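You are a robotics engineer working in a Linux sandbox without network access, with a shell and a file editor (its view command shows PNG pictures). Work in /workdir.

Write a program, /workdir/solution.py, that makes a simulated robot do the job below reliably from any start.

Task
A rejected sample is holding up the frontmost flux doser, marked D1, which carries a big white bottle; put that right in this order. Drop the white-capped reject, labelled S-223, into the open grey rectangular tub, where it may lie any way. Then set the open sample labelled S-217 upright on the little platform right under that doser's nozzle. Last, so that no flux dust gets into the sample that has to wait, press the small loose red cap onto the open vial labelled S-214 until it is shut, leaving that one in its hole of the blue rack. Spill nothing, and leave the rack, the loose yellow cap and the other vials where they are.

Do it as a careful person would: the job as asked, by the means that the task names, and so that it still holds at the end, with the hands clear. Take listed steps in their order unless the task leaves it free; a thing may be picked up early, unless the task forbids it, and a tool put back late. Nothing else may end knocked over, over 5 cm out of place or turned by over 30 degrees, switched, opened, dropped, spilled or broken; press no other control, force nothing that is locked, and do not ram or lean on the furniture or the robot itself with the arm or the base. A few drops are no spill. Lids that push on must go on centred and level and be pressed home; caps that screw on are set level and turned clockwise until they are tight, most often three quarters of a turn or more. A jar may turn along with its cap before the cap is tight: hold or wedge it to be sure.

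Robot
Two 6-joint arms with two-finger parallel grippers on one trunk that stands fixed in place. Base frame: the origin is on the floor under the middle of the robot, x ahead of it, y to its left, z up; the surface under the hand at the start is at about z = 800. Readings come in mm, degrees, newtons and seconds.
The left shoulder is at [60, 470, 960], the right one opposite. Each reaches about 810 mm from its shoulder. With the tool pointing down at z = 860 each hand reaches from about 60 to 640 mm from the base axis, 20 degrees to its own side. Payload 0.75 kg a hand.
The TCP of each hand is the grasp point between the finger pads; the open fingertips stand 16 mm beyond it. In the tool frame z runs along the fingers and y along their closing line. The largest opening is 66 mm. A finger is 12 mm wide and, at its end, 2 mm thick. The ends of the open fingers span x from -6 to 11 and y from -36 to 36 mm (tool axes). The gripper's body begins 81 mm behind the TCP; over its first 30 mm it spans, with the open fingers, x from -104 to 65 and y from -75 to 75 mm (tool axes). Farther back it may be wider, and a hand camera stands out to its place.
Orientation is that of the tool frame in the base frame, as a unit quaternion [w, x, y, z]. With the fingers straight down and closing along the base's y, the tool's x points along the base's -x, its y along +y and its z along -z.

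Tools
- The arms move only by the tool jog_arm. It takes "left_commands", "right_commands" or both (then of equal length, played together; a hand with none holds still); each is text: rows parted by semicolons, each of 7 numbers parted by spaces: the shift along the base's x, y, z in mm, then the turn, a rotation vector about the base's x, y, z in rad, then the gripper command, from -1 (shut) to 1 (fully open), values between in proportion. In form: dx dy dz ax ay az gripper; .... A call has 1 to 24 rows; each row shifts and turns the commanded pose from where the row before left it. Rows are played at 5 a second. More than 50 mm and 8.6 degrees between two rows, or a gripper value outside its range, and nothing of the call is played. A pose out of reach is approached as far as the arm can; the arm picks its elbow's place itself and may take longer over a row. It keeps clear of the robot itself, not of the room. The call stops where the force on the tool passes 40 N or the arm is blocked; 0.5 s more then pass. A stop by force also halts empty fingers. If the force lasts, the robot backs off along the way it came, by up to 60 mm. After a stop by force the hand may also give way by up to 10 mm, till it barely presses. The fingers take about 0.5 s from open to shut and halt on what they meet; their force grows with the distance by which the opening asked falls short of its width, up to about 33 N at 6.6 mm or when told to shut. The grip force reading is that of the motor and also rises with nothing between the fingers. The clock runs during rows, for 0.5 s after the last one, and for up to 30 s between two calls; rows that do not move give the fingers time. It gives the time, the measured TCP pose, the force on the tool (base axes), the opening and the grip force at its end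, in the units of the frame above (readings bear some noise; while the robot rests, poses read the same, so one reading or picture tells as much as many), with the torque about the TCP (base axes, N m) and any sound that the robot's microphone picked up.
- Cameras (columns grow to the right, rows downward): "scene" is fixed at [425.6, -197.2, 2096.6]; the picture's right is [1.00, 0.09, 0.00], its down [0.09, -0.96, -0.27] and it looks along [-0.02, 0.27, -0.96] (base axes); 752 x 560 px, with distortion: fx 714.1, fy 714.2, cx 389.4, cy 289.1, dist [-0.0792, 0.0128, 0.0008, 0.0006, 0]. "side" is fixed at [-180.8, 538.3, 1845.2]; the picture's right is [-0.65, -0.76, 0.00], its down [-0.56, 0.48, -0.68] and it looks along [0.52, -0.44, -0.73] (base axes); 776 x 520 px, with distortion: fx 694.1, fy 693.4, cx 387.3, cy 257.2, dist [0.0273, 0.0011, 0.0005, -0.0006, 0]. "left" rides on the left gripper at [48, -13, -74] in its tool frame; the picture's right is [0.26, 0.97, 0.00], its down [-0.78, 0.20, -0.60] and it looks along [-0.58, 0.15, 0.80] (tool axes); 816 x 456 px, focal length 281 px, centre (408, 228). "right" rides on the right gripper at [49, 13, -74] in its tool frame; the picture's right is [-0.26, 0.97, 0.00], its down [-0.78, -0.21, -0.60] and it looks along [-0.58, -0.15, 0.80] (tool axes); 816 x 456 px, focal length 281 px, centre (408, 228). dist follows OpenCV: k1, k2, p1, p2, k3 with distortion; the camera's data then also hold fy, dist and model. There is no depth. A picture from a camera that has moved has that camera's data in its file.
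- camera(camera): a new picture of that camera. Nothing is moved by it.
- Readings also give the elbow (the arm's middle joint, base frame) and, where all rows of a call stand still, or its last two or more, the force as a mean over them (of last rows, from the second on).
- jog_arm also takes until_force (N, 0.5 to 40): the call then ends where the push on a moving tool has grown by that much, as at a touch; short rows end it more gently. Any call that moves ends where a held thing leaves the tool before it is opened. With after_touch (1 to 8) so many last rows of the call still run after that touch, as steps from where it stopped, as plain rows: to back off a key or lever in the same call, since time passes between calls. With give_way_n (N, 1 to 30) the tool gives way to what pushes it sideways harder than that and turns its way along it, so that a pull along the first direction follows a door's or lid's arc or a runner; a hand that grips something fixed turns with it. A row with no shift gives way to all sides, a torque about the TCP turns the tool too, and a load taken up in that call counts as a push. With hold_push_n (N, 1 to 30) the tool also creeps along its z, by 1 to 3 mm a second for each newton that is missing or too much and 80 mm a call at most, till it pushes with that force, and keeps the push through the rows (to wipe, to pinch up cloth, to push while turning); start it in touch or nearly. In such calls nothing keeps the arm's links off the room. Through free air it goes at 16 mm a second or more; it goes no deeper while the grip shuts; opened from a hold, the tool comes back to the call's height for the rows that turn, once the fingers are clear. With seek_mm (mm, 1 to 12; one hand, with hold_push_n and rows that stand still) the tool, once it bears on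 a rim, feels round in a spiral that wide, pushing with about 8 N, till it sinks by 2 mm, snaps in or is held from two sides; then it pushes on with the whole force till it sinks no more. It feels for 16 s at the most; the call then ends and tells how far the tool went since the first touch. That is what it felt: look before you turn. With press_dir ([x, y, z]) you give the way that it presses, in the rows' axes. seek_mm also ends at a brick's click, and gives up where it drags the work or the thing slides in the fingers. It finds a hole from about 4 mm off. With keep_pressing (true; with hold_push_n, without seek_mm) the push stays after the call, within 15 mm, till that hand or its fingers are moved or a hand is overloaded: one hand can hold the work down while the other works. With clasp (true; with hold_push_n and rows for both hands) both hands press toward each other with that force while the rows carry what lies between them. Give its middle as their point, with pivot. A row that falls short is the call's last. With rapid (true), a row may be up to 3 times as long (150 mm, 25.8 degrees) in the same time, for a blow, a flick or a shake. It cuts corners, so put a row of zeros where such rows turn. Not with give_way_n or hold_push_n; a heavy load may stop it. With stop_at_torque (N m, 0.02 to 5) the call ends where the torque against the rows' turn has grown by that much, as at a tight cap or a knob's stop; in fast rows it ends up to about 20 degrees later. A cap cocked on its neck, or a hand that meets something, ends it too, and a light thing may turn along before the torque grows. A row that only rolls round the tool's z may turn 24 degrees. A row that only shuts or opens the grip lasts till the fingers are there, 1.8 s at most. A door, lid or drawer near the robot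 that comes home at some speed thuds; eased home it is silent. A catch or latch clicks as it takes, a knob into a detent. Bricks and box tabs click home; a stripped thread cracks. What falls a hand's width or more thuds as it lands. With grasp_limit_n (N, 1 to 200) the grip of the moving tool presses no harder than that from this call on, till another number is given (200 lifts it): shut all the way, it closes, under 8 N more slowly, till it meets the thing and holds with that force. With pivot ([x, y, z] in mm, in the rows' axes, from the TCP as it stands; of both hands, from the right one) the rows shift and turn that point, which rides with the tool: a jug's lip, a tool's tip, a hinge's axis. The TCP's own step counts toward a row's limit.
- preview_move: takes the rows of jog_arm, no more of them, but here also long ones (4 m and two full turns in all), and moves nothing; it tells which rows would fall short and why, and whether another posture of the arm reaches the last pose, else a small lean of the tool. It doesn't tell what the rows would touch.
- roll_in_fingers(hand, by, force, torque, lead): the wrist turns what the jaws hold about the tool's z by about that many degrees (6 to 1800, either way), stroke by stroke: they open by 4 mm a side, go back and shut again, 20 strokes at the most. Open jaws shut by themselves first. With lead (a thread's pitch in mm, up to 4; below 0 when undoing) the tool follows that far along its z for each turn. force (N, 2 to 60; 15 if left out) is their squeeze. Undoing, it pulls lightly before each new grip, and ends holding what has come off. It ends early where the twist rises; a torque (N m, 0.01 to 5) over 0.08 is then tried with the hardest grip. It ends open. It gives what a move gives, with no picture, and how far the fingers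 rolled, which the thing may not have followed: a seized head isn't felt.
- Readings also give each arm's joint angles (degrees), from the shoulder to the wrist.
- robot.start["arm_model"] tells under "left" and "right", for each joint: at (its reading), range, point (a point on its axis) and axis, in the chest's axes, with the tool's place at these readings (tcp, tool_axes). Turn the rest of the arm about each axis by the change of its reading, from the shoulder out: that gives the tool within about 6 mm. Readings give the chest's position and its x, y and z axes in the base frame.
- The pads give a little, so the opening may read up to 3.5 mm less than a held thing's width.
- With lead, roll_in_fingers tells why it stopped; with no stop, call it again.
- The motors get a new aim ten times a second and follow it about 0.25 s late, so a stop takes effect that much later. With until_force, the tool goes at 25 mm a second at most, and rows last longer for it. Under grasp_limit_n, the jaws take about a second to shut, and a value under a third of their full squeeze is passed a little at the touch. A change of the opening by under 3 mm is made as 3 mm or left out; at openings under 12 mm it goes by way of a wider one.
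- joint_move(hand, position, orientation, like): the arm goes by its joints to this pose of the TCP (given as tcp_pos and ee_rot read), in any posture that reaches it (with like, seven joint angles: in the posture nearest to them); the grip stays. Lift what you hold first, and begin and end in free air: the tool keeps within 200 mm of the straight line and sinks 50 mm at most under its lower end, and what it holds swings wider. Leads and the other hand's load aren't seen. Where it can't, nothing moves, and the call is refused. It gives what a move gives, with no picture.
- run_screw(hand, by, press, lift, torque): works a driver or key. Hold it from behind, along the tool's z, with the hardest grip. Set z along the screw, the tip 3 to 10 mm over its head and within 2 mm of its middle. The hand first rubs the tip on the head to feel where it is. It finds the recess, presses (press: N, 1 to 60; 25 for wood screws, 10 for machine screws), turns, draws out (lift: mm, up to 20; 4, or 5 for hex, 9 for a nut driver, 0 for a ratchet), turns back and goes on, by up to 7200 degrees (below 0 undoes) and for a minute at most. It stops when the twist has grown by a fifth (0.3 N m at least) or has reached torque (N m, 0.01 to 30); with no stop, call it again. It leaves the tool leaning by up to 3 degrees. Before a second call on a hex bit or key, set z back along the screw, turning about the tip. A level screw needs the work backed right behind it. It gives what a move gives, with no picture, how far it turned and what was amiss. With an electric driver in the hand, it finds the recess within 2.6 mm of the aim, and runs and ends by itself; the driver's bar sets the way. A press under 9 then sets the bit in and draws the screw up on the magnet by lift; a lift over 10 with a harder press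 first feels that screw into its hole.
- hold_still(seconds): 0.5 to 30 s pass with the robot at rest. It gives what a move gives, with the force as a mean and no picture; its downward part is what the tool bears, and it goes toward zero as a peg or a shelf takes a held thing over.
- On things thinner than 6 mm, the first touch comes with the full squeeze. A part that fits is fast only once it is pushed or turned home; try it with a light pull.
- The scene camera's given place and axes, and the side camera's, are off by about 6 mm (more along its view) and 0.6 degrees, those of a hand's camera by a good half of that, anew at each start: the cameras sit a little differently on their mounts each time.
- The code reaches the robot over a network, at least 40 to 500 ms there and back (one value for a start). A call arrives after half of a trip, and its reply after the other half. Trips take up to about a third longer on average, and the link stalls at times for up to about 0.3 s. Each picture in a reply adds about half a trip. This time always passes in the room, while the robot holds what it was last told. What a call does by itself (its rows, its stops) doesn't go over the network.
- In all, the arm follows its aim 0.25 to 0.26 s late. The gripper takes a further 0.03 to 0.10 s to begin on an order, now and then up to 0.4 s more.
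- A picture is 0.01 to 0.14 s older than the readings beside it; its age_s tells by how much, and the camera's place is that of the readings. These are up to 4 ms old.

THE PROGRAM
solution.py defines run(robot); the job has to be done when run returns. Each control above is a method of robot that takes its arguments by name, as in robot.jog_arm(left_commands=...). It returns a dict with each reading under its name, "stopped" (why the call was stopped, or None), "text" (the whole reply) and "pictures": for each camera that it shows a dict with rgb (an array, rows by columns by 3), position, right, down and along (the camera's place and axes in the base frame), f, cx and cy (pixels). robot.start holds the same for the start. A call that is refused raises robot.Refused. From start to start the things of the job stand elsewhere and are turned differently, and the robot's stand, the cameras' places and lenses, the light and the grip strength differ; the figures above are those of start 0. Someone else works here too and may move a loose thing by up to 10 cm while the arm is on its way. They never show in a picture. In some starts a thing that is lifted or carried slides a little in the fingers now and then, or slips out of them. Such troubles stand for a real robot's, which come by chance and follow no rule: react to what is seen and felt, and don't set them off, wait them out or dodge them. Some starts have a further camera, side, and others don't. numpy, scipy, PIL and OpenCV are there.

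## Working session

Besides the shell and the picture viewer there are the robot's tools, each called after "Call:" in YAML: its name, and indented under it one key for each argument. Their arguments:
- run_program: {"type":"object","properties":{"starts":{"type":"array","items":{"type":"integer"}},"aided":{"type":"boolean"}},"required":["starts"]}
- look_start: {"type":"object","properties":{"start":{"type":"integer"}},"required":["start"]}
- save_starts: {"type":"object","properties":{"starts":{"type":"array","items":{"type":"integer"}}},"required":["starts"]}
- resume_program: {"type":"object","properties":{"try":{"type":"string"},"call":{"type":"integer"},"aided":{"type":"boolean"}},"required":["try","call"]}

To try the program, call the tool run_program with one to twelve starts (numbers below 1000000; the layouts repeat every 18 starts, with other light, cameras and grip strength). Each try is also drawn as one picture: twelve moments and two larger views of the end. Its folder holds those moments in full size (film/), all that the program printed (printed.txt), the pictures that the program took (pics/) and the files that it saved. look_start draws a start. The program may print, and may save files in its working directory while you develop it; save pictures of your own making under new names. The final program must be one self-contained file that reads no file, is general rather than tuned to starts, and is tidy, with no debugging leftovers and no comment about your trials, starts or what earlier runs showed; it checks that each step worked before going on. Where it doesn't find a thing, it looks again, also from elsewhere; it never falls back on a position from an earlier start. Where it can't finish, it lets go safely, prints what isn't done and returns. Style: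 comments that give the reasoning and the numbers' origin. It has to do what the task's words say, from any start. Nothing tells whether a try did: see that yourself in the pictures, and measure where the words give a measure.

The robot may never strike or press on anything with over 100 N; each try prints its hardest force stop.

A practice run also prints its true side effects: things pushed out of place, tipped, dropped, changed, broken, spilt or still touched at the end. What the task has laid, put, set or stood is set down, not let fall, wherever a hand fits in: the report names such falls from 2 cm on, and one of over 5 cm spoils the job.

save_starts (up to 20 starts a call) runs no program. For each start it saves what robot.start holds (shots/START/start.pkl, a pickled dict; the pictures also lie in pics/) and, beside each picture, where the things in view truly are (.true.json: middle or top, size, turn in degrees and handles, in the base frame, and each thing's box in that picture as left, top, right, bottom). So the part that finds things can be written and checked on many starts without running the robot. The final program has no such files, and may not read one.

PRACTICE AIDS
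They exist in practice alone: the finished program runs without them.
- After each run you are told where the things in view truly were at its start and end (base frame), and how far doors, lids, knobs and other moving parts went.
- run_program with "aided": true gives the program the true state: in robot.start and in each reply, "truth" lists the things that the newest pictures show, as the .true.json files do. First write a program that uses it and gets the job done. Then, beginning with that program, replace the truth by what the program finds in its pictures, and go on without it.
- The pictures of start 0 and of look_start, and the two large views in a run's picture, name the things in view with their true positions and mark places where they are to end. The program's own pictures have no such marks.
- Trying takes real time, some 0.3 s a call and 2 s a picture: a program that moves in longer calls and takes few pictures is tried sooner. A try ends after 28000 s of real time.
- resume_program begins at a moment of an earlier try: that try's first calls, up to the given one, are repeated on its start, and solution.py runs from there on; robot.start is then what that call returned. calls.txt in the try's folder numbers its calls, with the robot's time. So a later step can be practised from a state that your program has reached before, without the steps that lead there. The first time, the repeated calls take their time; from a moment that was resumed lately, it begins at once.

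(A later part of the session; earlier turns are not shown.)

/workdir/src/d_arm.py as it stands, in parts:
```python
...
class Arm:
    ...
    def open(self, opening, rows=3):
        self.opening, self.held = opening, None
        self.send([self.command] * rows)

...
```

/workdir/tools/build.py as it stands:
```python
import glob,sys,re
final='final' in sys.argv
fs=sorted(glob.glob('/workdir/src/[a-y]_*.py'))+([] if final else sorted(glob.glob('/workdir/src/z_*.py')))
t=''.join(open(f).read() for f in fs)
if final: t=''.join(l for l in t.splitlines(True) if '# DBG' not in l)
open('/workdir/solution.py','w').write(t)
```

Call:
run_program:
  starts: [14412,18013,18003]
  aided: true

```text
start 14412: the program ran to its end; ended at 309 s after 141 calls; force stops 0; side effects: none; picture: runs/034_start14412/film.png
truly, at the start (base frame, mm): rejected sample vial middle [706.0, 320.0, 1026.0], turned -90.0 degrees; reject tub middle [235.0, 190.0, 856.0], turned -91.0 degrees; sample vial middle [350.0, 179.0, 831.0], turned -144.0 degrees; first doser stand top [706.0, 320.0, 995.0], turned -90.0 degrees; sample vial middle [419.0, -172.0, 835.0], turned -90.0 degrees; jar lid middle [433.0, -475.0, 859.0], turned -90.0 degrees; front mixer clamp middle [471.0, 434.0, 1268.0], turned to 0.0 degrees (shut 0.0, open 155.0); jar lid middle [433.0, -390.0, 859.0], turned -90.0 degrees; front mixer cup middle [481.0, 433.0, 1206.0], turned to 0.0 degrees (shut 0.0, open 360.0); limestone jar middle [433.0, -475.0, 831.0], turned -90.0 degrees; iron ore jar middle [433.0, -390.0, 831.0], turned -90.0 degrees; vial cap middle [419.0, -256.0, 865.0], turned -90.0 degrees; vial cap middle [350.0, -300.0, 804.0], turned -90.0 degrees; dosed sample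 vial middle [419.0, -256.0, 835.0], turned -90.0 degrees; sample spoon middle [468.0, -565.0, 807.0], turned 0.0 degrees; sponge middle [448.0, -650.0, 816.0]
truly, at the end (base frame, mm): rejected sample vial middle [231.0, 190.0, 820.0], turned -160.0 degrees; reject tub middle [235.0, 190.0, 856.0], turned -91.0 degrees; sample vial middle [707.0, 318.0, 1026.0], turned -13.0 degrees; first doser stand top [706.0, 320.0, 995.0], turned -90.0 degrees; sample vial middle [418.0, -171.0, 835.0], turned -90.0 degrees; front mixer cup middle [481.0, 433.0, 1206.0], turned to 0.0 degrees (shut 0.0, open 360.0); front mixer clamp middle [471.0, 434.0, 1268.0], turned to 0.0 degrees (shut 0.0, open 155.0); jar lid middle [433.0, -475.0, 859.0], turned -90.0 degrees; jar lid middle [433.0, -390.0, 859.0], turned -90.0 degrees; limestone jar middle [433.0, -475.0, 831.0], turned -90.0 degrees; iron ore jar middle [433.0, -390.0, 831.0], turned -90.0 degrees; sponge middle [448.0, -650.0, 816.0]; sample spoon middle [468.0, -565.0, 807.0], turned 0.0 degrees; vial cap middle [350.0, -300.0, 804.0], turned -90.0 degrees; vial cap middle [419.0, -256.0, 865.0], turned -90.0 degrees
truly, parts that move: front mixer clamp turns from 0 (shut) to 155 (open) degrees: 0 at the start, 0 to 0 on the way, 0 at the end; front mixer cup turns from 0 (shut) to 360 (open) degrees: 0 at the start, 0 to 0 on the way, 0 at the end; reset switch turns from 0 (shut) to 60 (open) degrees: 60 at the start, 60 to 60 on the way, 60 at the end; main switch turns from 0 (shut) to 90 (open) degrees: 90 at the start, 90 to 90 on the way, 90 at the end; extraction switch turns from 0 (shut) to 60 (open) degrees: 60 at the start, 60 to 60 on the way, 60 at the end; doser dial turns from 0 (shut) to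 135 (open) degrees: 0 at the start, 0 to 0 on the way, 0 at the end; grams dial turns from 0 (shut) to 100 (open) degrees: 0 at the start, 0 to 0 on the way, 0 at the end; dose button slides from 0 (shut) to 4 (open) mm: -0 at the start, -0 to -0 on the way, -0 at the end
Done.

start 18013: the program ran to its end; ended at 309 s after 133 calls; force stops 0; side effects: none; picture: runs/034_start18013/film.png
truly, at the start (base frame, mm): rejected sample vial middle [706.0, 220.0, 1026.0], turned -90.0 degrees; reject tub middle [356.0, -14.0, 856.0], turned -173.0 degrees; sample vial middle [419.0, 105.0, 831.0], turned -120.0 degrees; first doser stand top [706.0, 220.0, 995.0], turned -90.0 degrees; sample vial middle [557.0, -272.0, 835.0], turned -90.0 degrees; front mixer cup middle [482.0, 333.0, 1206.0], turned to 0.0 degrees (shut 0.0, open 360.0); front clamp shoe middle [471.0, 353.0, 1273.0], slid to -0.0 (shut 0.0, open 4.0); front mixer clamp middle [471.0, 334.0, 1268.0], turned to 0.0 degrees (shut 0.0, open 155.0); vial cap middle [350.0, -170.0, 804.0], turned -90.0 degrees; front mixer button middle [529.0, -126.0, 856.0], slid to -0.0 (shut 0.0, open 4.0); rear mixer button middle [529.0, -174.0, 856.0], slid to -0.0 (shut 0.0, open 4.0)
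truly, at the end (base frame, mm): rejected sample vial middle [358.0, -17.0, 820.0], turned 135.0 degrees; reject tub middle [356.0, -14.0, 856.0], turned -173.0 degrees; sample vial middle [707.0, 220.0, 1026.0], turned -87.0 degrees; first doser stand top [706.0, 220.0, 995.0], turned -90.0 degrees; sample vial middle [557.0, -272.0, 835.0], turned -90.0 degrees; front clamp shoe middle [471.0, 353.0, 1273.0], slid to -0.0 (shut 0.0, open 4.0); front mixer cup middle [482.0, 333.0, 1206.0], turned to 0.0 degrees (shut 0.0, open 360.0); front mixer clamp middle [471.0, 334.0, 1268.0], turned to 0.0 degrees (shut 0.0, open 155.0); vial cap middle [350.0, -400.0, 804.0], turned -90.0 degrees
truly, parts that move: front mixer cup turns from 0 (shut) to 360 (open) degrees: 0 at the start, 0 to 0 on the way, 0 at the end; front clamp shoe slides from 0 (shut) to 4 (open) mm: -0 at the start, -0 to -0 on the way, -0 at the end; front mixer clamp turns from 0 (shut) to 155 (open) degrees: 0 at the start, 0 to 0 on the way, 0 at the end; front mixer button slides from 0 (shut) to 4 (open) mm: -0 at the start, -0 to -0 on the way, -0 at the end; rear mixer button slides from 0 (shut) to 4 (open) mm: -0 at the start, -0 to -0 on the way, -0 at the end; main switch turns from 0 (shut) to 90 (open) degrees: 90 at the start, 90 to 90 on the way, 90 at the end; reset switch turns from 0 (shut) to 60 (open) degrees: 60 at the start, 60 to 60 on the way, 60 at the end; extraction switch turns from 0 (shut) to 60 (open) degrees: 60 at the start, 60 to 60 on the way, 60 at the end
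Done.

start 18003: the program ran to its end; ended at 374 s after 151 calls; force stops 0; side effects: none; picture: runs/034_start18003/film.png
truly, at the start (base frame, mm): rejected sample vial middle [706.0, 220.0, 1026.0], turned -90.0 degrees; reject tub middle [350.0, -71.0, 856.0], turned -57.0 degrees; sample vial middle [401.0, 72.0, 831.0], turned -36.0 degrees; first doser stand top [706.0, 220.0, 995.0], turned -90.0 degrees; sample vial middle [546.0, -272.0, 835.0], turned -90.0 degrees; front mixer cup middle [482.0, 333.0, 1206.0], turned to 0.0 degrees (shut 0.0, open 360.0); front clamp shoe middle [471.0, 353.0, 1273.0], slid to -0.0 (shut 0.0, open 4.0); front mixer clamp middle [471.0, 334.0, 1268.0], turned to 0.0 degrees (shut 0.0, open 155.0); vial cap middle [350.0, -170.0, 804.0], turned -90.0 degrees; rear mixer button middle [529.0, -174.0, 856.0], slid to -0.0 (shut 0.0, open 4.0); front mixer button middle [529.0, -126.0, 856.0], slid to -0.0 (shut 0.0, open 4.0); dose button middle [529.0, -78.0, 856.0], slid to -0.0 (shut 0.0, open 4.0)
truly, at the end (base frame, mm): rejected sample vial middle [349.0, -69.0, 835.0], turned 168.0 degrees; reject tub middle [350.0, -71.0, 856.0], turned -57.0 degrees; sample vial middle [705.0, 219.0, 1026.0], turned -2.0 degrees; first doser stand top [706.0, 220.0, 995.0], turned -90.0 degrees; sample vial middle [544.0, -271.0, 835.0], turned -93.0 degrees; front clamp shoe middle [471.0, 353.0, 1273.0], slid to -0.0 (shut 0.0, open 4.0); front mixer cup middle [482.0, 333.0, 1206.0], turned to 0.0 degrees (shut 0.0, open 360.0); front mixer clamp middle [471.0, 334.0, 1268.0], turned to 0.0 degrees (shut 0.0, open 155.0); vial cap middle [350.0, -400.0, 804.0], turned -90.0 degrees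; jar lid middle [560.0, -490.0, 859.0], turned -90.0 degrees; jar lid middle [560.0, -575.0, 859.0], turned -90.0 degrees
truly, parts that move: front mixer cup turns from 0 (shut) to 360 (open) degrees: 0 at the start, 0 to 0 on the way, 0 at the end; front clamp shoe slides from 0 (shut) to 4 (open) mm: -0 at the start, -0 to -0 on the way, -0 at the end; front mixer clamp turns from 0 (shut) to 155 (open) degrees: 0 at the start, 0 to 0 on the way, 0 at the end; rear mixer button slides from 0 (shut) to 4 (open) mm: -0 at the start, -0 to -0 on the way, -0 at the end; front mixer button slides from 0 (shut) to 4 (open) mm: -0 at the start, -0 to -0 on the way, -0 at the end; dose button slides from 0 (shut) to 4 (open) mm: -0 at the start, -0 to -0 on the way, -0 at the end; reset switch turns from 0 (shut) to 60 (open) degrees: 60 at the start, 60 to 60 on the way, 60 at the end; main switch turns from 0 (shut) to 90 (open) degrees: 90 at the start, 90 to 90 on the way, 90 at the end
Done.
```

```bash
cd /workdir && mv src/z_probe.py /tmp/w/z_probe.py && cat > tools/margins.py <<'EOF'
import sys,glob,re,numpy as np
for r in sorted(glob.glob('/workdir/runs/'+sys.argv[1]+'*')):
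    try: N=open(r+'/notes.txt').readlines()
    except: continue
    F=[(np.linalg.norm(np.array(m.group(2).split(),float)),m.group(1)) for l in N for m in [re.search(r'follow (\w+).* F \[([^\]]*)\]',l)] if m]
    S={}
    for l in N:
        m=re.search(r'sight (.*?) (\d\.\d\d) ',l)
        if m: S.setdefault(m.group(1),[]).append(float(m.group(2)))
    s=int(r.split('start')[1])
    print(s,'L%d'%(s%18),'F %.0f/%.0f'%tuple(max([f for f,h in F if h==k] or [0]) for k in ('left','right')),' '.join('%s:%.2f'%(k.split()[-1],min(v)) for k,v in S.items()),
      'miss',sum(' miss ' in l for l in N),'down',sum(' down [' in l for l in N),'snap',sum('snap' in l and 'heard' in l for l in N),'|',[' '.join(l.split()[1:9]) for l in N if re.search('AGAIN|stopped|REFUSED|truth moved (reject tub|small)',l)])
EOF
python3 tools/margins.py 034; python3 tools/build.py
```

```text
14412 L12 F 23/17 D1:0.51 tub:0.73 S-217:0.82 rack:0.84 cap:1.00 S-214:0.71 miss 3 down 1 snap 1 | ["stopped None ['left hand out of reach, approached", 'AGAIN out of reach 66.00 66.00', "stopped None ['left hand out of reach, approached", 'AGAIN out of reach 66.00 66.00', 'AGAIN S-223 is not in the fingers 51.30', 'AGAIN S-223 has fallen beside the tub 28.20', 'AGAIN the red cap is not in the']
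18003 L3 F 34/19 D1:0.38 S-223:0.71 tub:0.76 S-217:0.79 rack:0.83 cap:0.98 S-214:0.61 miss 3 down 4 snap 1 | ['AGAIN PROBE stood 56.40 66.00', 'AGAIN S-223 has fallen beside the tub 28.20', 'AGAIN the cap lies askew 50.00 35.50', 'AGAIN the cap lies askew 50.00 35.70']
18013 L13 F 28/17 D1:0.54 S-223:0.40 tub:0.82 S-217:0.65 rack:0.98 cap:1.00 S-214:0.78 miss 3 down 2 snap 1 | ['AGAIN PROBE stood 55.40 66.00', 'AGAIN S-223 is not seen where it was', 'AGAIN S-223 is not seen where it was', 'AGAIN S-223 has fallen beside the tub 29.00']
```

Call:
run_program:
  starts: [100807,101814,102816,103823,104815,105826,106822,107829,108828]

```text
start 100807: the program ran to its end; ended at 242 s after 111 calls; force stops 0; side effects: none; picture: runs/035_start100807/film.png
truly, at the start (base frame, mm): rejected sample vial middle [706.0, 220.0, 1026.0], turned -90.0 degrees; reject tub middle [308.0, 85.0, 856.0], turned 179.0 degrees; sample vial middle [426.0, 106.0, 831.0], turned 147.0 degrees; first doser stand top [706.0, 220.0, 995.0], turned -90.0 degrees; sample vial middle [463.0, -272.0, 835.0], turned -90.0 degrees; front mixer cup middle [481.0, 333.0, 1206.0], turned to 0.0 degrees (shut 0.0, open 360.0); front clamp shoe middle [471.0, 353.0, 1273.0], slid to -0.0 (shut 0.0, open 4.0); front mixer clamp middle [471.0, 334.0, 1268.0], turned to 0.0 degrees (shut 0.0, open 155.0); jar lid middle [477.0, -490.0, 859.0], turned -90.0 degrees; vial cap middle [463.0, -356.0, 865.0], turned -90.0 degrees; jar lid middle [477.0, -575.0, 859.0], turned -90.0 degrees; vial cap middle [350.0, -400.0, 804.0], turned -90.0 degrees; iron ore jar middle [477.0, -490.0, 831.0], turned -90.0 degrees; dosed sample vial middle [463.0, -356.0, 835.0], turned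 -90.0 degrees; limestone jar middle [477.0, -575.0, 831.0], turned -90.0 degrees; small vial rack middle [484.0, -335.0, 821.0], turned -90.0 degrees
truly, at the end (base frame, mm): rejected sample vial middle [309.0, 84.0, 835.0], turned -133.0 degrees; reject tub middle [308.0, 85.0, 856.0], turned 179.0 degrees; sample vial middle [704.0, 219.0, 1026.0], turned -135.0 degrees; first doser stand top [706.0, 220.0, 995.0], turned -90.0 degrees; sample vial middle [463.0, -272.0, 835.0], turned -90.0 degrees; front clamp shoe middle [471.0, 353.0, 1273.0], slid to -0.0 (shut 0.0, open 4.0); front mixer cup middle [481.0, 333.0, 1206.0], turned to 0.0 degrees (shut 0.0, open 360.0); front mixer clamp middle [471.0, 334.0, 1268.0], turned to 0.0 degrees (shut 0.0, open 155.0); jar lid middle [477.0, -490.0, 859.0], turned -90.0 degrees; jar lid middle [477.0, -575.0, 859.0], turned -90.0 degrees; vial cap middle [350.0, -400.0, 804.0], turned -90.0 degrees; vial cap middle [463.0, -356.0, 865.0], turned -90.0 degrees; iron ore jar middle [477.0, -490.0, 831.0], turned -90.0 degrees; limestone jar middle [477.0, -575.0, 831.0], turned -90.0 degrees; dosed sample vial middle [463.0, -356.0, 835.0], turned -90.0 degrees; vial cap middle [463.0, -272.0, 865.0], turned -63.0 degrees
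truly, parts that move: front mixer cup turns from 0 (shut) to 360 (open) degrees: 0 at the start, 0 to 0 on the way, 0 at the end; front clamp shoe slides from 0 (shut) to 4 (open) mm: -0 at the start, -0 to -0 on the way, -0 at the end; front mixer clamp turns from 0 (shut) to 155 (open) degrees: 0 at the start, 0 to 0 on the way, 0 at the end; reset switch turns from 0 (shut) to 60 (open) degrees: 60 at the start, 60 to 60 on the way, 60 at the end; main switch turns from 0 (shut) to 90 (open) degrees: 90 at the start, 90 to 90 on the way, 90 at the end; extraction switch turns from 0 (shut) to 60 (open) degrees: 60 at the start, 60 to 60 on the way, 60 at the end; doser dial turns from 0 (shut) to 135 (open) degrees: 0 at the start, 0 to 0 on the way, 0 at the end; grams dial turns from 0 (shut) to 100 (open) degrees: 0 at the start, 0 to 0 on the way, 0 at the end
Done.

start 101814: the program ran to its end; ended at 207 s after 99 calls; force stops 0; side effects: none; picture: runs/035_start101814/film.png
truly, at the start (base frame, mm): rejected sample vial middle [706.0, 320.0, 1026.0], turned -90.0 degrees; reject tub middle [413.0, 68.0, 856.0], turned 31.0 degrees; sample vial middle [323.0, 181.0, 831.0], turned 127.0 degrees; first doser stand top [706.0, 320.0, 995.0], turned -90.0 degrees; sample vial middle [430.0, -172.0, 835.0], turned -90.0 degrees; front mixer cup middle [481.0, 433.0, 1206.0], turned to 0.0 degrees (shut 0.0, open 360.0); front mixer clamp middle [471.0, 434.0, 1268.0], turned to 0.0 degrees (shut 0.0, open 155.0); front clamp shoe middle [471.0, 453.0, 1273.0], slid to -0.0 (shut 0.0, open 4.0); jar lid middle [444.0, -475.0, 859.0], turned -90.0 degrees; jar lid middle [444.0, -390.0, 859.0], turned -90.0 degrees; limestone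 jar middle [444.0, -475.0, 831.0], turned -90.0 degrees; iron ore jar middle [444.0, -390.0, 831.0], turned -90.0 degrees; vial cap middle [430.0, -256.0, 865.0], turned -90.0 degrees; vial cap middle [350.0, -300.0, 804.0], turned -90.0 degrees; dosed sample vial middle [430.0, -256.0, 835.0], turned -90.0 degrees; sample spoon middle [479.0, -565.0, 807.0], turned 0.0 degrees
truly, at the end (base frame, mm): rejected sample vial middle [420.0, 69.0, 834.0], turned -172.0 degrees; reject tub middle [413.0, 68.0, 856.0], turned 31.0 degrees; sample vial middle [706.0, 320.0, 1026.0], turned -105.0 degrees; first doser stand top [706.0, 320.0, 995.0], turned -90.0 degrees; sample vial middle [430.0, -170.0, 835.0], turned -90.0 degrees; front mixer cup middle [481.0, 433.0, 1206.0], turned to 0.0 degrees (shut 0.0, open 360.0); front clamp shoe middle [471.0, 453.0, 1273.0], slid to -0.0 (shut 0.0, open 4.0); front mixer clamp middle [471.0, 434.0, 1268.0], turned to 0.0 degrees (shut 0.0, open 155.0); jar lid middle [444.0, -475.0, 859.0], turned -90.0 degrees; jar lid middle [444.0, -390.0, 859.0], turned -90.0 degrees; limestone jar middle [444.0, -475.0, 831.0], turned -90.0 degrees; iron ore jar middle [444.0, -390.0, 831.0], turned -90.0 degrees; sponge middle [459.0, -650.0, 816.0]; vial cap middle [350.0, -300.0, 804.0], turned -90.0 degrees; vial cap middle [430.0, -256.0, 865.0], turned -90.0 degrees; sample spoon middle [479.0, -565.0, 807.0], turned 0.0 degrees
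truly, parts that move: front mixer cup turns from 0 (shut) to 360 (open) degrees: 0 at the start, 0 to 0 on the way, 0 at the end; front mixer clamp turns from 0 (shut) to 155 (open) degrees: 0 at the start, 0 to 0 on the way, 0 at the end; front clamp shoe slides from 0 (shut) to 4 (open) mm: -0 at the start, -0 to -0 on the way, -0 at the end; reset switch turns from 0 (shut) to 60 (open) degrees: 60 at the start, 60 to 60 on the way, 60 at the end; main switch turns from 0 (shut) to 90 (open) degrees: 90 at the start, 90 to 90 on the way, 90 at the end; extraction switch turns from 0 (shut) to 60 (open) degrees: 60 at the start, 60 to 60 on the way, 60 at the end; doser dial turns from 0 (shut) to 135 (open) degrees: 0 at the start, 0 to 0 on the way, 0 at the end; grams dial turns from 0 (shut) to 100 (open) degrees: 0 at the start, 0 to 0 on the way, 0 at the end
Done.

start 102816: the program ran to its end; ended at 202 s after 90 calls; force stops 0; side effects: none; picture: runs/035_start102816/film.png
truly, at the start (base frame, mm): rejected sample vial middle [706.0, 320.0, 1026.0], turned -90.0 degrees; reject tub middle [361.0, 139.0, 856.0], turned 121.0 degrees; sample vial middle [330.0, 223.0, 831.0], turned -90.0 degrees; first doser stand top [706.0, 320.0, 995.0], turned -90.0 degrees; sample vial middle [501.0, -139.0, 835.0], turned -90.0 degrees; front mixer clamp middle [471.0, 434.0, 1268.0], turned to 0.0 degrees (shut 0.0, open 155.0); front mixer cup middle [481.0, 433.0, 1206.0], turned to 0.0 degrees (shut 0.0, open 360.0); jar lid middle [515.0, -442.0, 859.0], turned -90.0 degrees; jar lid middle [515.0, -357.0, 859.0], turned -90.0 degrees; vial cap middle [350.0, -300.0, 804.0], turned -90.0 degrees; limestone jar middle [515.0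, -442.0, 831.0], turned -90.0 degrees; iron ore jar middle [515.0, -357.0, 831.0], turned -90.0 degrees; vial cap middle [501.0, -223.0, 865.0], turned -90.0 degrees; sponge middle [530.0, -617.0, 816.0]
truly, at the end (base frame, mm): rejected sample vial middle [357.0, 141.0, 835.0], turned -130.0 degrees; reject tub middle [361.0, 139.0, 856.0], turned 121.0 degrees; sample vial middle [705.0, 319.0, 1026.0], turned 3.0 degrees; first doser stand top [706.0, 320.0, 995.0], turned -90.0 degrees; sample vial middle [502.0, -138.0, 835.0], turned -90.0 degrees; front mixer cup middle [481.0, 433.0, 1206.0], turned to 0.0 degrees (shut 0.0, open 360.0); front mixer clamp middle [471.0, 434.0, 1268.0], turned to 0.0 degrees (shut 0.0, open 155.0); jar lid middle [515.0, -442.0, 859.0], turned -90.0 degrees; vial cap middle [350.0, -300.0, 804.0], turned -90.0 degrees; limestone jar middle [515.0, -442.0, 831.0], turned -90.0 degrees; jar lid middle [515.0, -357.0, 859.0], turned -90.0 degrees
truly, parts that move: front mixer clamp turns from 0 (shut) to 155 (open) degrees: 0 at the start, 0 to 0 on the way, 0 at the end; front mixer cup turns from 0 (shut) to 360 (open) degrees: 0 at the start, 0 to 0 on the way, 0 at the end; main switch turns from 0 (shut) to 90 (open) degrees: 90 at the start, 90 to 90 on the way, 90 at the end; reset switch turns from 0 (shut) to 60 (open) degrees: 60 at the start, 60 to 60 on the way, 60 at the end; extraction switch turns from 0 (shut) to 60 (open) degrees: 60 at the start, 60 to 60 on the way, 60 at the end; doser dial turns from 0 (shut) to 135 (open) degrees: 0 at the start, 0 to 0 on the way, 0 at the end; grams dial turns from 0 (shut) to 100 (open) degrees: 0 at the start, 0 to 0 on the way, 0 at the end; dose button slides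 from 0 (shut) to 4 (open) mm: -0 at the start, -0 to -0 on the way, -0 at the end
Done.

start 103823: the program ran to its end; ended at 215 s after 97 calls; force stops 0; side effects: none; picture: runs/035_start103823/film.png
truly, at the start (base frame, mm): rejected sample vial middle [706.0, 220.0, 1026.0], turned -90.0 degrees; reject tub middle [297.0, -37.0, 856.0], turned 2.0 degrees; sample vial middle [360.0, 84.0, 831.0], turned 149.0 degrees; first doser stand top [706.0, 220.0, 995.0], turned -90.0 degrees; sample vial middle [471.0, -272.0, 835.0], turned -90.0 degrees; front mixer cup middle [481.0, 333.0, 1206.0], turned to 0.0 degrees (shut 0.0, open 360.0); front clamp shoe middle [471.0, 353.0, 1273.0], slid to -0.0 (shut 0.0, open 4.0); front mixer clamp middle [471.0, 334.0, 1268.0], turned to 0.0 degrees (shut 0.0, open 155.0); jar lid middle [485.0, -490.0, 859.0], turned -90.0 degrees; vial cap middle [471.0, -356.0, 865.0], turned -90.0 degrees; vial cap middle [350.0, -400.0, 804.0], turned -90.0 degrees; jar lid middle [485.0, -575.0, 859.0], turned -90.0 degrees; iron ore jar middle [485.0, -490.0, 831.0], turned -90.0 degrees; dosed sample vial middle [471.0, -356.0, 835.0], turned -90.0 degrees; limestone jar middle [485.0, -575.0, 831.0], turned -90.0 degrees; small vial rack middle [492.0, -335.0, 821.0], turned -90.0 degrees
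truly, at the end (base frame, mm): rejected sample vial middle [293.0, -49.0, 835.0], turned 159.0 degrees; reject tub middle [297.0, -37.0, 856.0], turned 2.0 degrees; sample vial middle [705.0, 217.0, 1026.0], turned -103.0 degrees; first doser stand top [706.0, 220.0, 995.0], turned -90.0 degrees; sample vial middle [471.0, -271.0, 835.0], turned -90.0 degrees; front clamp shoe middle [471.0, 353.0, 1273.0], slid to -0.0 (shut 0.0, open 4.0); front mixer cup middle [481.0, 333.0, 1206.0], turned to 0.0 degrees (shut 0.0, open 360.0); front mixer clamp middle [471.0, 334.0, 1268.0], turned to 0.0 degrees (shut 0.0, open 155.0); vial cap middle [350.0, -400.0, 804.0], turned -90.0 degrees; jar lid middle [485.0, -490.0, 859.0], turned -90.0 degrees; jar lid middle [485.0, -575.0, 859.0], turned -90.0 degrees; vial cap middle [471.0, -356.0, 865.0], turned -90.0 degrees; iron ore jar middle [485.0, -490.0, 831.0], turned -90.0 degrees; limestone jar middle [485.0, -575.0, 831.0], turned -90.0 degrees; dosed sample vial middle [471.0, -356.0, 835.0], turned -90.0 degrees; vial cap middle [471.0, -271.0, 865.0], turned -45.0 degrees
truly, parts that move: front mixer cup turns from 0 (shut) to 360 (open) degrees: 0 at the start, 0 to 0 on the way, 0 at the end; front clamp shoe slides from 0 (shut) to 4 (open) mm: -0 at the start, -0 to -0 on the way, -0 at the end; front mixer clamp turns from 0 (shut) to 155 (open) degrees: 0 at the start, 0 to 0 on the way, 0 at the end; reset switch turns from 0 (shut) to 60 (open) degrees: 60 at the start, 60 to 60 on the way, 60 at the end; main switch turns from 0 (shut) to 90 (open) degrees: 90 at the start, 90 to 90 on the way, 90 at the end; extraction switch turns from 0 (shut) to 60 (open) degrees: 60 at the start, 60 to 60 on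 the way, 60 at the end; doser dial turns from 0 (shut) to 135 (open) degrees: 0 at the start, 0 to 0 on the way, 0 at the end; grams dial turns from 0 (shut) to 100 (open) degrees: 0 at the start, 0 to 0 on the way, 0 at the end
Done.

start 104815: the program ran to its end; ended at 307 s after 134 calls; force stops 0; side effects: none; picture: runs/035_start104815/film.png
truly, at the start (base frame, mm): rejected sample vial middle [706.0, 420.0, 1026.0], turned -90.0 degrees; reject tub middle [363.0, 189.0, 856.0], turned -55.0 degrees; sample vial middle [464.0, 293.0, 831.0], turned 20.0 degrees; first doser stand top [706.0, 420.0, 995.0], turned -90.0 degrees; sample vial middle [562.0, -72.0, 835.0], turned -90.0 degrees; front mixer clamp middle [471.0, 534.0, 1268.0], turned to 0.0 degrees (shut 0.0, open 155.0); front mixer cup middle [481.0, 533.0, 1206.0], turned to 0.0 degrees (shut 0.0, open 360.0); jar lid middle [576.0, -375.0, 859.0], turned -90.0 degrees; limestone jar middle [576.0, -375.0, 831.0], turned -90.0 degrees; jar lid middle [576.0, -290.0, 859.0], turned -90.0 degrees; vial cap middle [350.0, -200.0, 804.0], turned -90.0 degrees
truly, at the end (base frame, mm): rejected sample vial middle [365.0, 191.0, 835.0], turned -127.0 degrees; reject tub middle [363.0, 189.0, 856.0], turned -55.0 degrees; sample vial middle [707.0, 422.0, 1026.0], turned 109.0 degrees; first doser stand top [706.0, 420.0, 995.0], turned -90.0 degrees; sample vial middle [561.0, -72.0, 835.0], turned -90.0 degrees; front mixer cup middle [481.0, 533.0, 1206.0], turned to 0.0 degrees (shut 0.0, open 360.0); front mixer clamp middle [471.0, 534.0, 1268.0], turned to 0.0 degrees (shut 0.0, open 155.0); reset switch middle [521.0, 378.0, 860.0], turned to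 60.0 degrees (shut 0.0, open 60.0)
truly, parts that move: front mixer clamp turns from 0 (shut) to 155 (open) degrees: 0 at the start, 0 to 0 on the way, 0 at the end; front mixer cup turns from 0 (shut) to 360 (open) degrees: 0 at the start, 0 to 0 on the way, 0 at the end; reset switch turns from 0 (shut) to 60 (open) degrees: 60 at the start, 60 to 60 on the way, 60 at the end; main switch turns from 0 (shut) to 90 (open) degrees: 90 at the start, 90 to 90 on the way, 90 at the end; extraction switch turns from 0 (shut) to 60 (open) degrees: 60 at the start, 60 to 60 on the way, 60 at the end; doser dial turns from 0 (shut) to 135 (open) degrees: 0 at the start, 0 to 0 on the way, 0 at the end; grams dial turns from 0 (shut) to 100 (open) degrees: 0 at the start, 0 to 0 on the way, 0 at the end; dose button slides from 0 (shut) to 4 (open) mm: -0 at the start, -0 to -0 on the way, -0 at the end
Done.

start 105826: the program ran to its end; ended at 229 s after 112 calls; force stops 0; side effects: none; picture: runs/035_start105826/film.png
truly, at the start (base frame, mm): rejected sample vial middle [706.0, 270.0, 1026.0], turned -90.0 degrees; reject tub middle [444.0, -81.0, 856.0], turned -91.0 degrees; sample vial middle [354.0, 138.0, 831.0], turned -134.0 degrees; first doser stand top [706.0, 270.0, 995.0], turned -90.0 degrees; sample vial middle [473.0, -222.0, 835.0], turned -90.0 degrees; front mixer cup middle [481.0, 383.0, 1206.0], turned to 0.0 degrees (shut 0.0, open 360.0); front clamp shoe middle [471.0, 403.0, 1273.0], slid to -0.0 (shut 0.0, open 4.0); front mixer clamp middle [471.0, 384.0, 1268.0], turned to 0.0 degrees (shut 0.0, open 155.0); jar lid middle [487.0, -440.0, 859.0], turned -90.0 degrees; jar lid middle [487.0, -525.0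, 859.0], turned -90.0 degrees; vial cap middle [350.0, -350.0, 804.0], turned -90.0 degrees; vial cap middle [473.0, -306.0, 865.0], turned -90.0 degrees; iron ore jar middle [487.0, -440.0, 831.0], turned -90.0 degrees; limestone jar middle [487.0, -525.0, 831.0], turned -90.0 degrees; dosed sample vial middle [473.0, -306.0, 835.0], turned -90.0 degrees; small vial rack middle [494.0, -285.0, 821.0], turned -90.0 degrees
truly, at the end (base frame, mm): rejected sample vial middle [446.0, -83.0, 835.0], turned 162.0 degrees; reject tub middle [444.0, -81.0, 856.0], turned -91.0 degrees; sample vial middle [706.0, 270.0, 1026.0], turned -107.0 degrees; first doser stand top [706.0, 270.0, 995.0], turned -90.0 degrees; sample vial middle [472.0, -221.0, 835.0], turned -93.0 degrees; front mixer cup middle [481.0, 383.0, 1206.0], turned to 0.0 degrees (shut 0.0, open 360.0); front clamp shoe middle [471.0, 403.0, 1273.0], slid to -0.0 (shut 0.0, open 4.0); front mixer clamp middle [471.0, 384.0, 1268.0], turned to 0.0 degrees (shut 0.0, open 155.0); jar lid middle [487.0, -525.0, 859.0], turned -90.0 degrees; jar lid middle [487.0, -440.0, 859.0], turned -90.0 degrees; vial cap middle [350.0, -350.0, 804.0], turned -90.0 degrees; limestone jar middle [487.0, -525.0, 831.0], turned -90.0 degrees; iron ore jar middle [487.0, -440.0, 831.0], turned -90.0 degrees; vial cap middle [473.0, -306.0, 865.0], turned -90.0 degrees
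truly, parts that move: front mixer cup turns from 0 (shut) to 360 (open) degrees: 0 at the start, 0 to 0 on the way, 0 at the end; front clamp shoe slides from 0 (shut) to 4 (open) mm: -0 at the start, -0 to -0 on the way, -0 at the end; front mixer clamp turns from 0 (shut) to 155 (open) degrees: 0 at the start, 0 to 0 on the way, 0 at the end; reset switch turns from 0 (shut) to 60 (open) degrees: 60 at the start, 60 to 60 on the way, 60 at the end; main switch turns from 0 (shut) to 90 (open) degrees: 90 at the start, 90 to 90 on the way, 90 at the end; extraction switch turns from 0 (shut) to 60 (open) degrees: 60 at the start, 60 to 60 on the way, 60 at the end; doser dial turns from 0 (shut) to 135 (open) degrees: 0 at the start, 0 to 0 on the way, 0 at the end; grams dial turns from 0 (shut) to 100 (open) degrees: 0 at the start, 0 to 0 on the way, 0 at the end
Done.

start 106822: the program ran to its end; ended at 191 s after 93 calls; force stops 0; side effects: none; picture: runs/035_start106822/film.png
truly, at the start (base frame, mm): rejected sample vial middle [756.0, 370.0, 1026.0], turned -90.0 degrees; reject tub middle [406.0, 71.0, 856.0], turned 27.0 degrees; sample vial middle [382.0, 166.0, 831.0], turned 128.0 degrees; first doser stand top [756.0, 370.0, 995.0], turned -90.0 degrees; sample vial middle [480.0, -122.0, 835.0], turned -90.0 degrees; front clamp shoe middle [521.0, 503.0, 1273.0], slid to -0.0 (shut 0.0, open 4.0); front mixer clamp middle [521.0, 484.0, 1268.0], turned to 0.0 degrees (shut 0.0, open 155.0); front mixer cup middle [532.0, 483.0, 1206.0], turned to 0.0 degrees (shut 0.0, open 360.0); jar lid middle [494.0, -425.0, 859.0], turned -90.0 degrees; jar lid middle [494.0, -340.0, 859.0], turned -90.0 degrees; limestone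 jar middle [494.0, -425.0, 831.0], turned -90.0 degrees; iron ore jar middle [494.0, -340.0, 831.0], turned -90.0 degrees; sponge middle [509.0, -600.0, 816.0]; vial cap middle [400.0, -250.0, 804.0], turned -90.0 degrees; vial cap middle [480.0, -206.0, 865.0], turned -90.0 degrees; sample spoon middle [529.0, -515.0, 807.0], turned 0.0 degrees
truly, at the end (base frame, mm): rejected sample vial middle [410.0, 57.0, 835.0], turned -179.0 degrees; reject tub middle [406.0, 71.0, 856.0], turned 27.0 degrees; sample vial middle [755.0, 370.0, 1026.0], turned -125.0 degrees; first doser stand top [756.0, 370.0, 995.0], turned -90.0 degrees; sample vial middle [480.0, -121.0, 835.0], turned -90.0 degrees; front mixer cup middle [532.0, 483.0, 1206.0], turned to 0.0 degrees (shut 0.0, open 360.0); front mixer clamp middle [521.0, 484.0, 1268.0], turned to 0.0 degrees (shut 0.0, open 155.0); front clamp shoe middle [521.0, 503.0, 1273.0], slid to -0.0 (shut 0.0, open 4.0); jar lid middle [494.0, -425.0, 859.0], turned -90.0 degrees; limestone jar middle [494.0, -425.0, 831.0], turned -90.0 degrees; jar lid middle [494.0, -340.0, 859.0], turned -90.0 degrees; sponge middle [509.0, -600.0, 816.0]
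truly, parts that move: front clamp shoe slides from 0 (shut) to 4 (open) mm: -0 at the start, -0 to -0 on the way, -0 at the end; front mixer clamp turns from 0 (shut) to 155 (open) degrees: 0 at the start, 0 to 0 on the way, 0 at the end; front mixer cup turns from 0 (shut) to 360 (open) degrees: 0 at the start, 0 to 0 on the way, 0 at the end; main switch turns from 0 (shut) to 90 (open) degrees: 90 at the start, 90 to 90 on the way, 90 at the end; reset switch turns from 0 (shut) to 60 (open) degrees: 60 at the start, 60 to 60 on the way, 60 at the end; extraction switch turns from 0 (shut) to 60 (open) degrees: 60 at the start, 60 to 60 on the way, 60 at the end; doser dial turns from 0 (shut) to 135 (open) degrees: 0 at the start, 0 to 0 on the way, 0 at the end; grams dial turns from 0 (shut) to 100 (open) degrees: 0 at the start, 0 to 0 on the way, 0 at the end
Done.

start 107829: the program ran to its end; ended at 202 s after 97 calls; force stops 0; side effects: none; picture: runs/035_start107829/film.png
truly, at the start (base frame, mm): rejected sample vial middle [706.0, 320.0, 1026.0], turned -90.0 degrees; reject tub middle [381.0, 31.0, 856.0], turned 42.0 degrees; sample vial middle [294.0, 177.0, 831.0], turned -43.0 degrees; first doser stand top [706.0, 320.0, 995.0], turned -90.0 degrees; sample vial middle [423.0, -172.0, 835.0], turned -90.0 degrees; front mixer cup middle [481.0, 433.0, 1206.0], turned to 0.0 degrees (shut 0.0, open 360.0); front mixer clamp middle [471.0, 434.0, 1268.0], turned to 0.0 degrees (shut 0.0, open 155.0); front clamp shoe middle [471.0, 453.0, 1273.0], slid to -0.0 (shut 0.0, open 4.0); jar lid middle [437.0, -475.0, 859.0], turned -90.0 degrees; jar lid middle [437.0, -390.0, 859.0], turned -90.0 degrees; limestone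 jar middle [437.0, -475.0, 831.0], turned -90.0 degrees; iron ore jar middle [437.0, -390.0, 831.0], turned -90.0 degrees; vial cap middle [423.0, -256.0, 865.0], turned -90.0 degrees; vial cap middle [350.0, -300.0, 804.0], turned -90.0 degrees; dosed sample vial middle [423.0, -256.0, 835.0], turned -90.0 degrees; sample spoon middle [472.0, -565.0, 807.0], turned 0.0 degrees
truly, at the end (base frame, mm): rejected sample vial middle [381.0, 31.0, 835.0], turned 161.0 degrees; reject tub middle [381.0, 31.0, 856.0], turned 42.0 degrees; sample vial middle [707.0, 322.0, 1026.0], turned 92.0 degrees; first doser stand top [706.0, 320.0, 995.0], turned -90.0 degrees; sample vial middle [423.0, -171.0, 835.0], turned -90.0 degrees; front mixer cup middle [481.0, 433.0, 1206.0], turned to 0.0 degrees (shut 0.0, open 360.0); front clamp shoe middle [471.0, 453.0, 1273.0], slid to -0.0 (shut 0.0, open 4.0); front mixer clamp middle [471.0, 434.0, 1268.0], turned to 0.0 degrees (shut 0.0, open 155.0); jar lid middle [437.0, -475.0, 859.0], turned -90.0 degrees; jar lid middle [437.0, -390.0, 859.0], turned -90.0 degrees; limestone jar middle [437.0, -475.0, 831.0], turned -90.0 degrees; iron ore jar middle [437.0, -390.0, 831.0], turned -90.0 degrees; sponge middle [452.0, -650.0, 816.0]; vial cap middle [350.0, -300.0, 804.0], turned -90.0 degrees; vial cap middle [423.0, -256.0, 865.0], turned -90.0 degrees; sample spoon middle [472.0, -565.0, 807.0], turned 0.0 degrees
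truly, parts that move: front mixer cup turns from 0 (shut) to 360 (open) degrees: 0 at the start, 0 to 0 on the way, 0 at the end; front mixer clamp turns from 0 (shut) to 155 (open) degrees: 0 at the start, 0 to 0 on the way, 0 at the end; front clamp shoe slides from 0 (shut) to 4 (open) mm: -0 at the start, -0 to -0 on the way, -0 at the end; main switch turns from 0 (shut) to 90 (open) degrees: 90 at the start, 90 to 90 on the way, 90 at the end; reset switch turns from 0 (shut) to 60 (open) degrees: 60 at the start, 60 to 60 on the way, 60 at the end; extraction switch turns from 0 (shut) to 60 (open) degrees: 60 at the start, 60 to 60 on the way, 60 at the end; doser dial turns from 0 (shut) to 135 (open) degrees: 0 at the start, 0 to 0 on the way, 0 at the end; grams dial turns from 0 (shut) to 100 (open) degrees: 0 at the start, 0 to 0 on the way, 0 at the end
Done.

start 108828: the program ran to its end; ended at 237 s after 103 calls; force stops 0; side effects: none; picture: runs/035_start108828/film.png
truly, at the start (base frame, mm): rejected sample vial middle [706.0, 320.0, 1026.0], turned -90.0 degrees; reject tub middle [361.0, 139.0, 856.0], turned 121.0 degrees; sample vial middle [330.0, 223.0, 831.0], turned -90.0 degrees; first doser stand top [706.0, 320.0, 995.0], turned -90.0 degrees; sample vial middle [501.0, -139.0, 835.0], turned -90.0 degrees; front mixer cup middle [481.0, 433.0, 1206.0], turned to 0.0 degrees (shut 0.0, open 360.0); front mixer clamp middle [471.0, 434.0, 1268.0], turned to 0.0 degrees (shut 0.0, open 155.0); jar lid middle [515.0, -442.0, 859.0], turned -90.0 degrees; jar lid middle [515.0, -357.0, 859.0], turned -90.0 degrees; vial cap middle [350.0, -300.0, 804.0], turned -90.0 degrees; limestone jar middle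 [515.0, -442.0, 831.0], turned -90.0 degrees; iron ore jar middle [515.0, -357.0, 831.0], turned -90.0 degrees; reset switch middle [521.0, 278.0, 860.0], turned to 60.0 degrees (shut 0.0, open 60.0); vial cap middle [501.0, -223.0, 865.0], turned -90.0 degrees; sponge middle [530.0, -617.0, 816.0]; vial cap middle [706.0, 320.0, 1056.0], turned -90.0 degrees
truly, at the end (base frame, mm): rejected sample vial middle [360.0, 138.0, 835.0], turned -123.0 degrees; reject tub middle [361.0, 139.0, 856.0], turned 121.0 degrees; sample vial middle [704.0, 318.0, 1026.0], turned 3.0 degrees; first doser stand top [706.0, 320.0, 995.0], turned -90.0 degrees; sample vial middle [502.0, -138.0, 835.0], turned -90.0 degrees; front mixer cup middle [481.0, 433.0, 1206.0], turned to 0.0 degrees (shut 0.0, open 360.0); front mixer clamp middle [471.0, 434.0, 1268.0], turned to 0.0 degrees (shut 0.0, open 155.0); jar lid middle [515.0, -442.0, 859.0], turned -90.0 degrees; vial cap middle [350.0, -300.0, 804.0], turned -90.0 degrees; jar lid middle [515.0, -357.0, 859.0], turned -90.0 degrees; limestone jar middle [515.0, -442.0, 831.0], turned -90.0 degrees
truly, parts that move: front mixer cup turns from 0 (shut) to 360 (open) degrees: 0 at the start, 0 to 0 on the way, 0 at the end; front mixer clamp turns from 0 (shut) to 155 (open) degrees: 0 at the start, 0 to 0 on the way, 0 at the end; reset switch turns from 0 (shut) to 60 (open) degrees: 60 at the start, 60 to 60 on the way, 60 at the end; main switch turns from 0 (shut) to 90 (open) degrees: 90 at the start, 90 to 90 on the way, 90 at the end; extraction switch turns from 0 (shut) to 60 (open) degrees: 60 at the start, 60 to 60 on the way, 60 at the end; doser dial turns from 0 (shut) to 135 (open) degrees: 0 at the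 start, 0 to 0 on the way, 0 at the end; grams dial turns from 0 (shut) to 100 (open) degrees: 0 at the start, 0 to 0 on the way, 0 at the end; dose button slides from 0 (shut) to 4 (open) mm: -0 at the start, -0 to -0 on the way, -0 at the end
Done.
```

```bash
cd /workdir && python3 tools/margins.py 035; grep -h "doser plan" runs/035*/notes.txt runs/034_start180*/notes.txt | awk '{printf "%s/%s ", $4, $(NF-2)}'; echo; grep -h -B3 -A1 "stopped None" runs/034_start14412/notes.txt | cut -c1-260; grep -h "F \[" runs/034_start18003/notes.txt | awk -F'F \\[' '{split($2,a,/[ \]]+/); i=(a[1]=="")?2:1; if (sqrt(a[i]^2+a[i+1]^2+a[i+2]^2)>29) print}' | cut -c1-140
```

```text
100807 L7 F 36/18 D1:0.54 tub:0.68 S-217:0.89 rack:0.93 cap:1.00 S-214:0.65 miss 3 down 2 snap 1 | []
101814 L6 F 23/18 D1:0.62 tub:0.72 S-217:0.90 rack:0.89 cap:0.85 S-214:0.66 miss 5 down 1 snap 1 | []
102816 L0 F 25/18 D1:0.53 tub:0.70 S-217:0.95 rack:0.82 cap:1.00 S-214:0.72 miss 3 down 1 snap 1 | []
103823 L17 F 31/17 D1:0.61 tub:0.84 S-217:0.94 rack:0.90 cap:1.00 S-214:0.67 miss 3 down 1 snap 1 | []
104815 L1 F 21/35 D1:0.66 tub:0.81 S-217:0.61 rack:0.88 cap:1.00 S-214:0.68 miss 5 down 6 snap 1 | []
105826 L4 F 33/16 D1:0.61 tub:0.69 S-217:0.82 rack:0.91 cap:0.99 S-214:0.63 miss 3 down 2 snap 1 | ['AGAIN the cap lies askew 50.60 35.50']
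106822 L10 F 30/19 D1:0.58 tub:0.76 S-217:0.96 rack:0.93 cap:1.00 S-214:0.73 miss 3 down 1 snap 1 | []
107829 L9 F 22/15 D1:0.64 tub:0.75 S-217:0.89 rack:0.92 cap:1.00 S-214:0.75 miss 5 down 1 snap 1 | []
108828 L0 F 28/18 D1:0.60 tub:0.80 S-217:0.92 rack:0.78 cap:0.98 S-214:0.58 miss 3 down 1 snap 1 | []
25.63/17.3 26.33/17.3 52.96/24.7 54.69/24.7 52.96/24.9 54.73/24.9 25.89/17.3 25.43/1043. 52.96/25.2 54.81/1043. 44.59/22.3 46.87/1043. 47.63/22.6 40.17/20.1 52.96/24.7 54.53/1043. 52.96/24.5 54.86/1043. 24.18/13.9 24.13/13.9 24.22/14.6 25.61/1043. 
  0 cwd /workdir/runs/034_start14412
  0     fingers left 0.95 [ 4.   1.3 -2.7]
  0     fingers right 0.93 [-3.6 -2.7  4.4]
  3 stopped None ['left hand out of reach, approached as far as the arm can: row 2 (row 2: joint 5 at its end (1 is at the shoulder); short by 3.0 mm and 4.0 degrees)']
  3     follow left [ 230.  520. 1150.    0.   90.] err [  4.  145.3 182.2] F [2.9 3.1 8.9] gap 66.00
  3 AGAIN out of reach 66.00 66.00
  6 stopped None ['left hand out of reach, approached as far as the arm can: row 2 (row 2: joint 5 at its end (1 is at the shoulder); short by 13.0 mm and 6.0 degrees)']
  6     follow left [ 230.  520. 1150.    0.   90.] err [  7.8 141.5 170.1] F [ -0.6  -2.9 -12.3] gap 66.00
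 29     follow left [ 720.   216.5 1035.    13.9   25. ] err [-0.5 -0.9 -4.2] F [-26.2  15.8  -4.3] gap 66.00
108     follow left [ 274.9  -50.1 1005.6  -90.9   80. ] err [ 0.6 -0.7 -6. ] F [-10.2  26.4  -9. ] gap 28.20
167     follow left [ 717.7  215.8 1063.6   13.9   25.1] err [ 0.2 -1.1 -0.4] F [-27.8  18.   -6.5] gap 29.90
```

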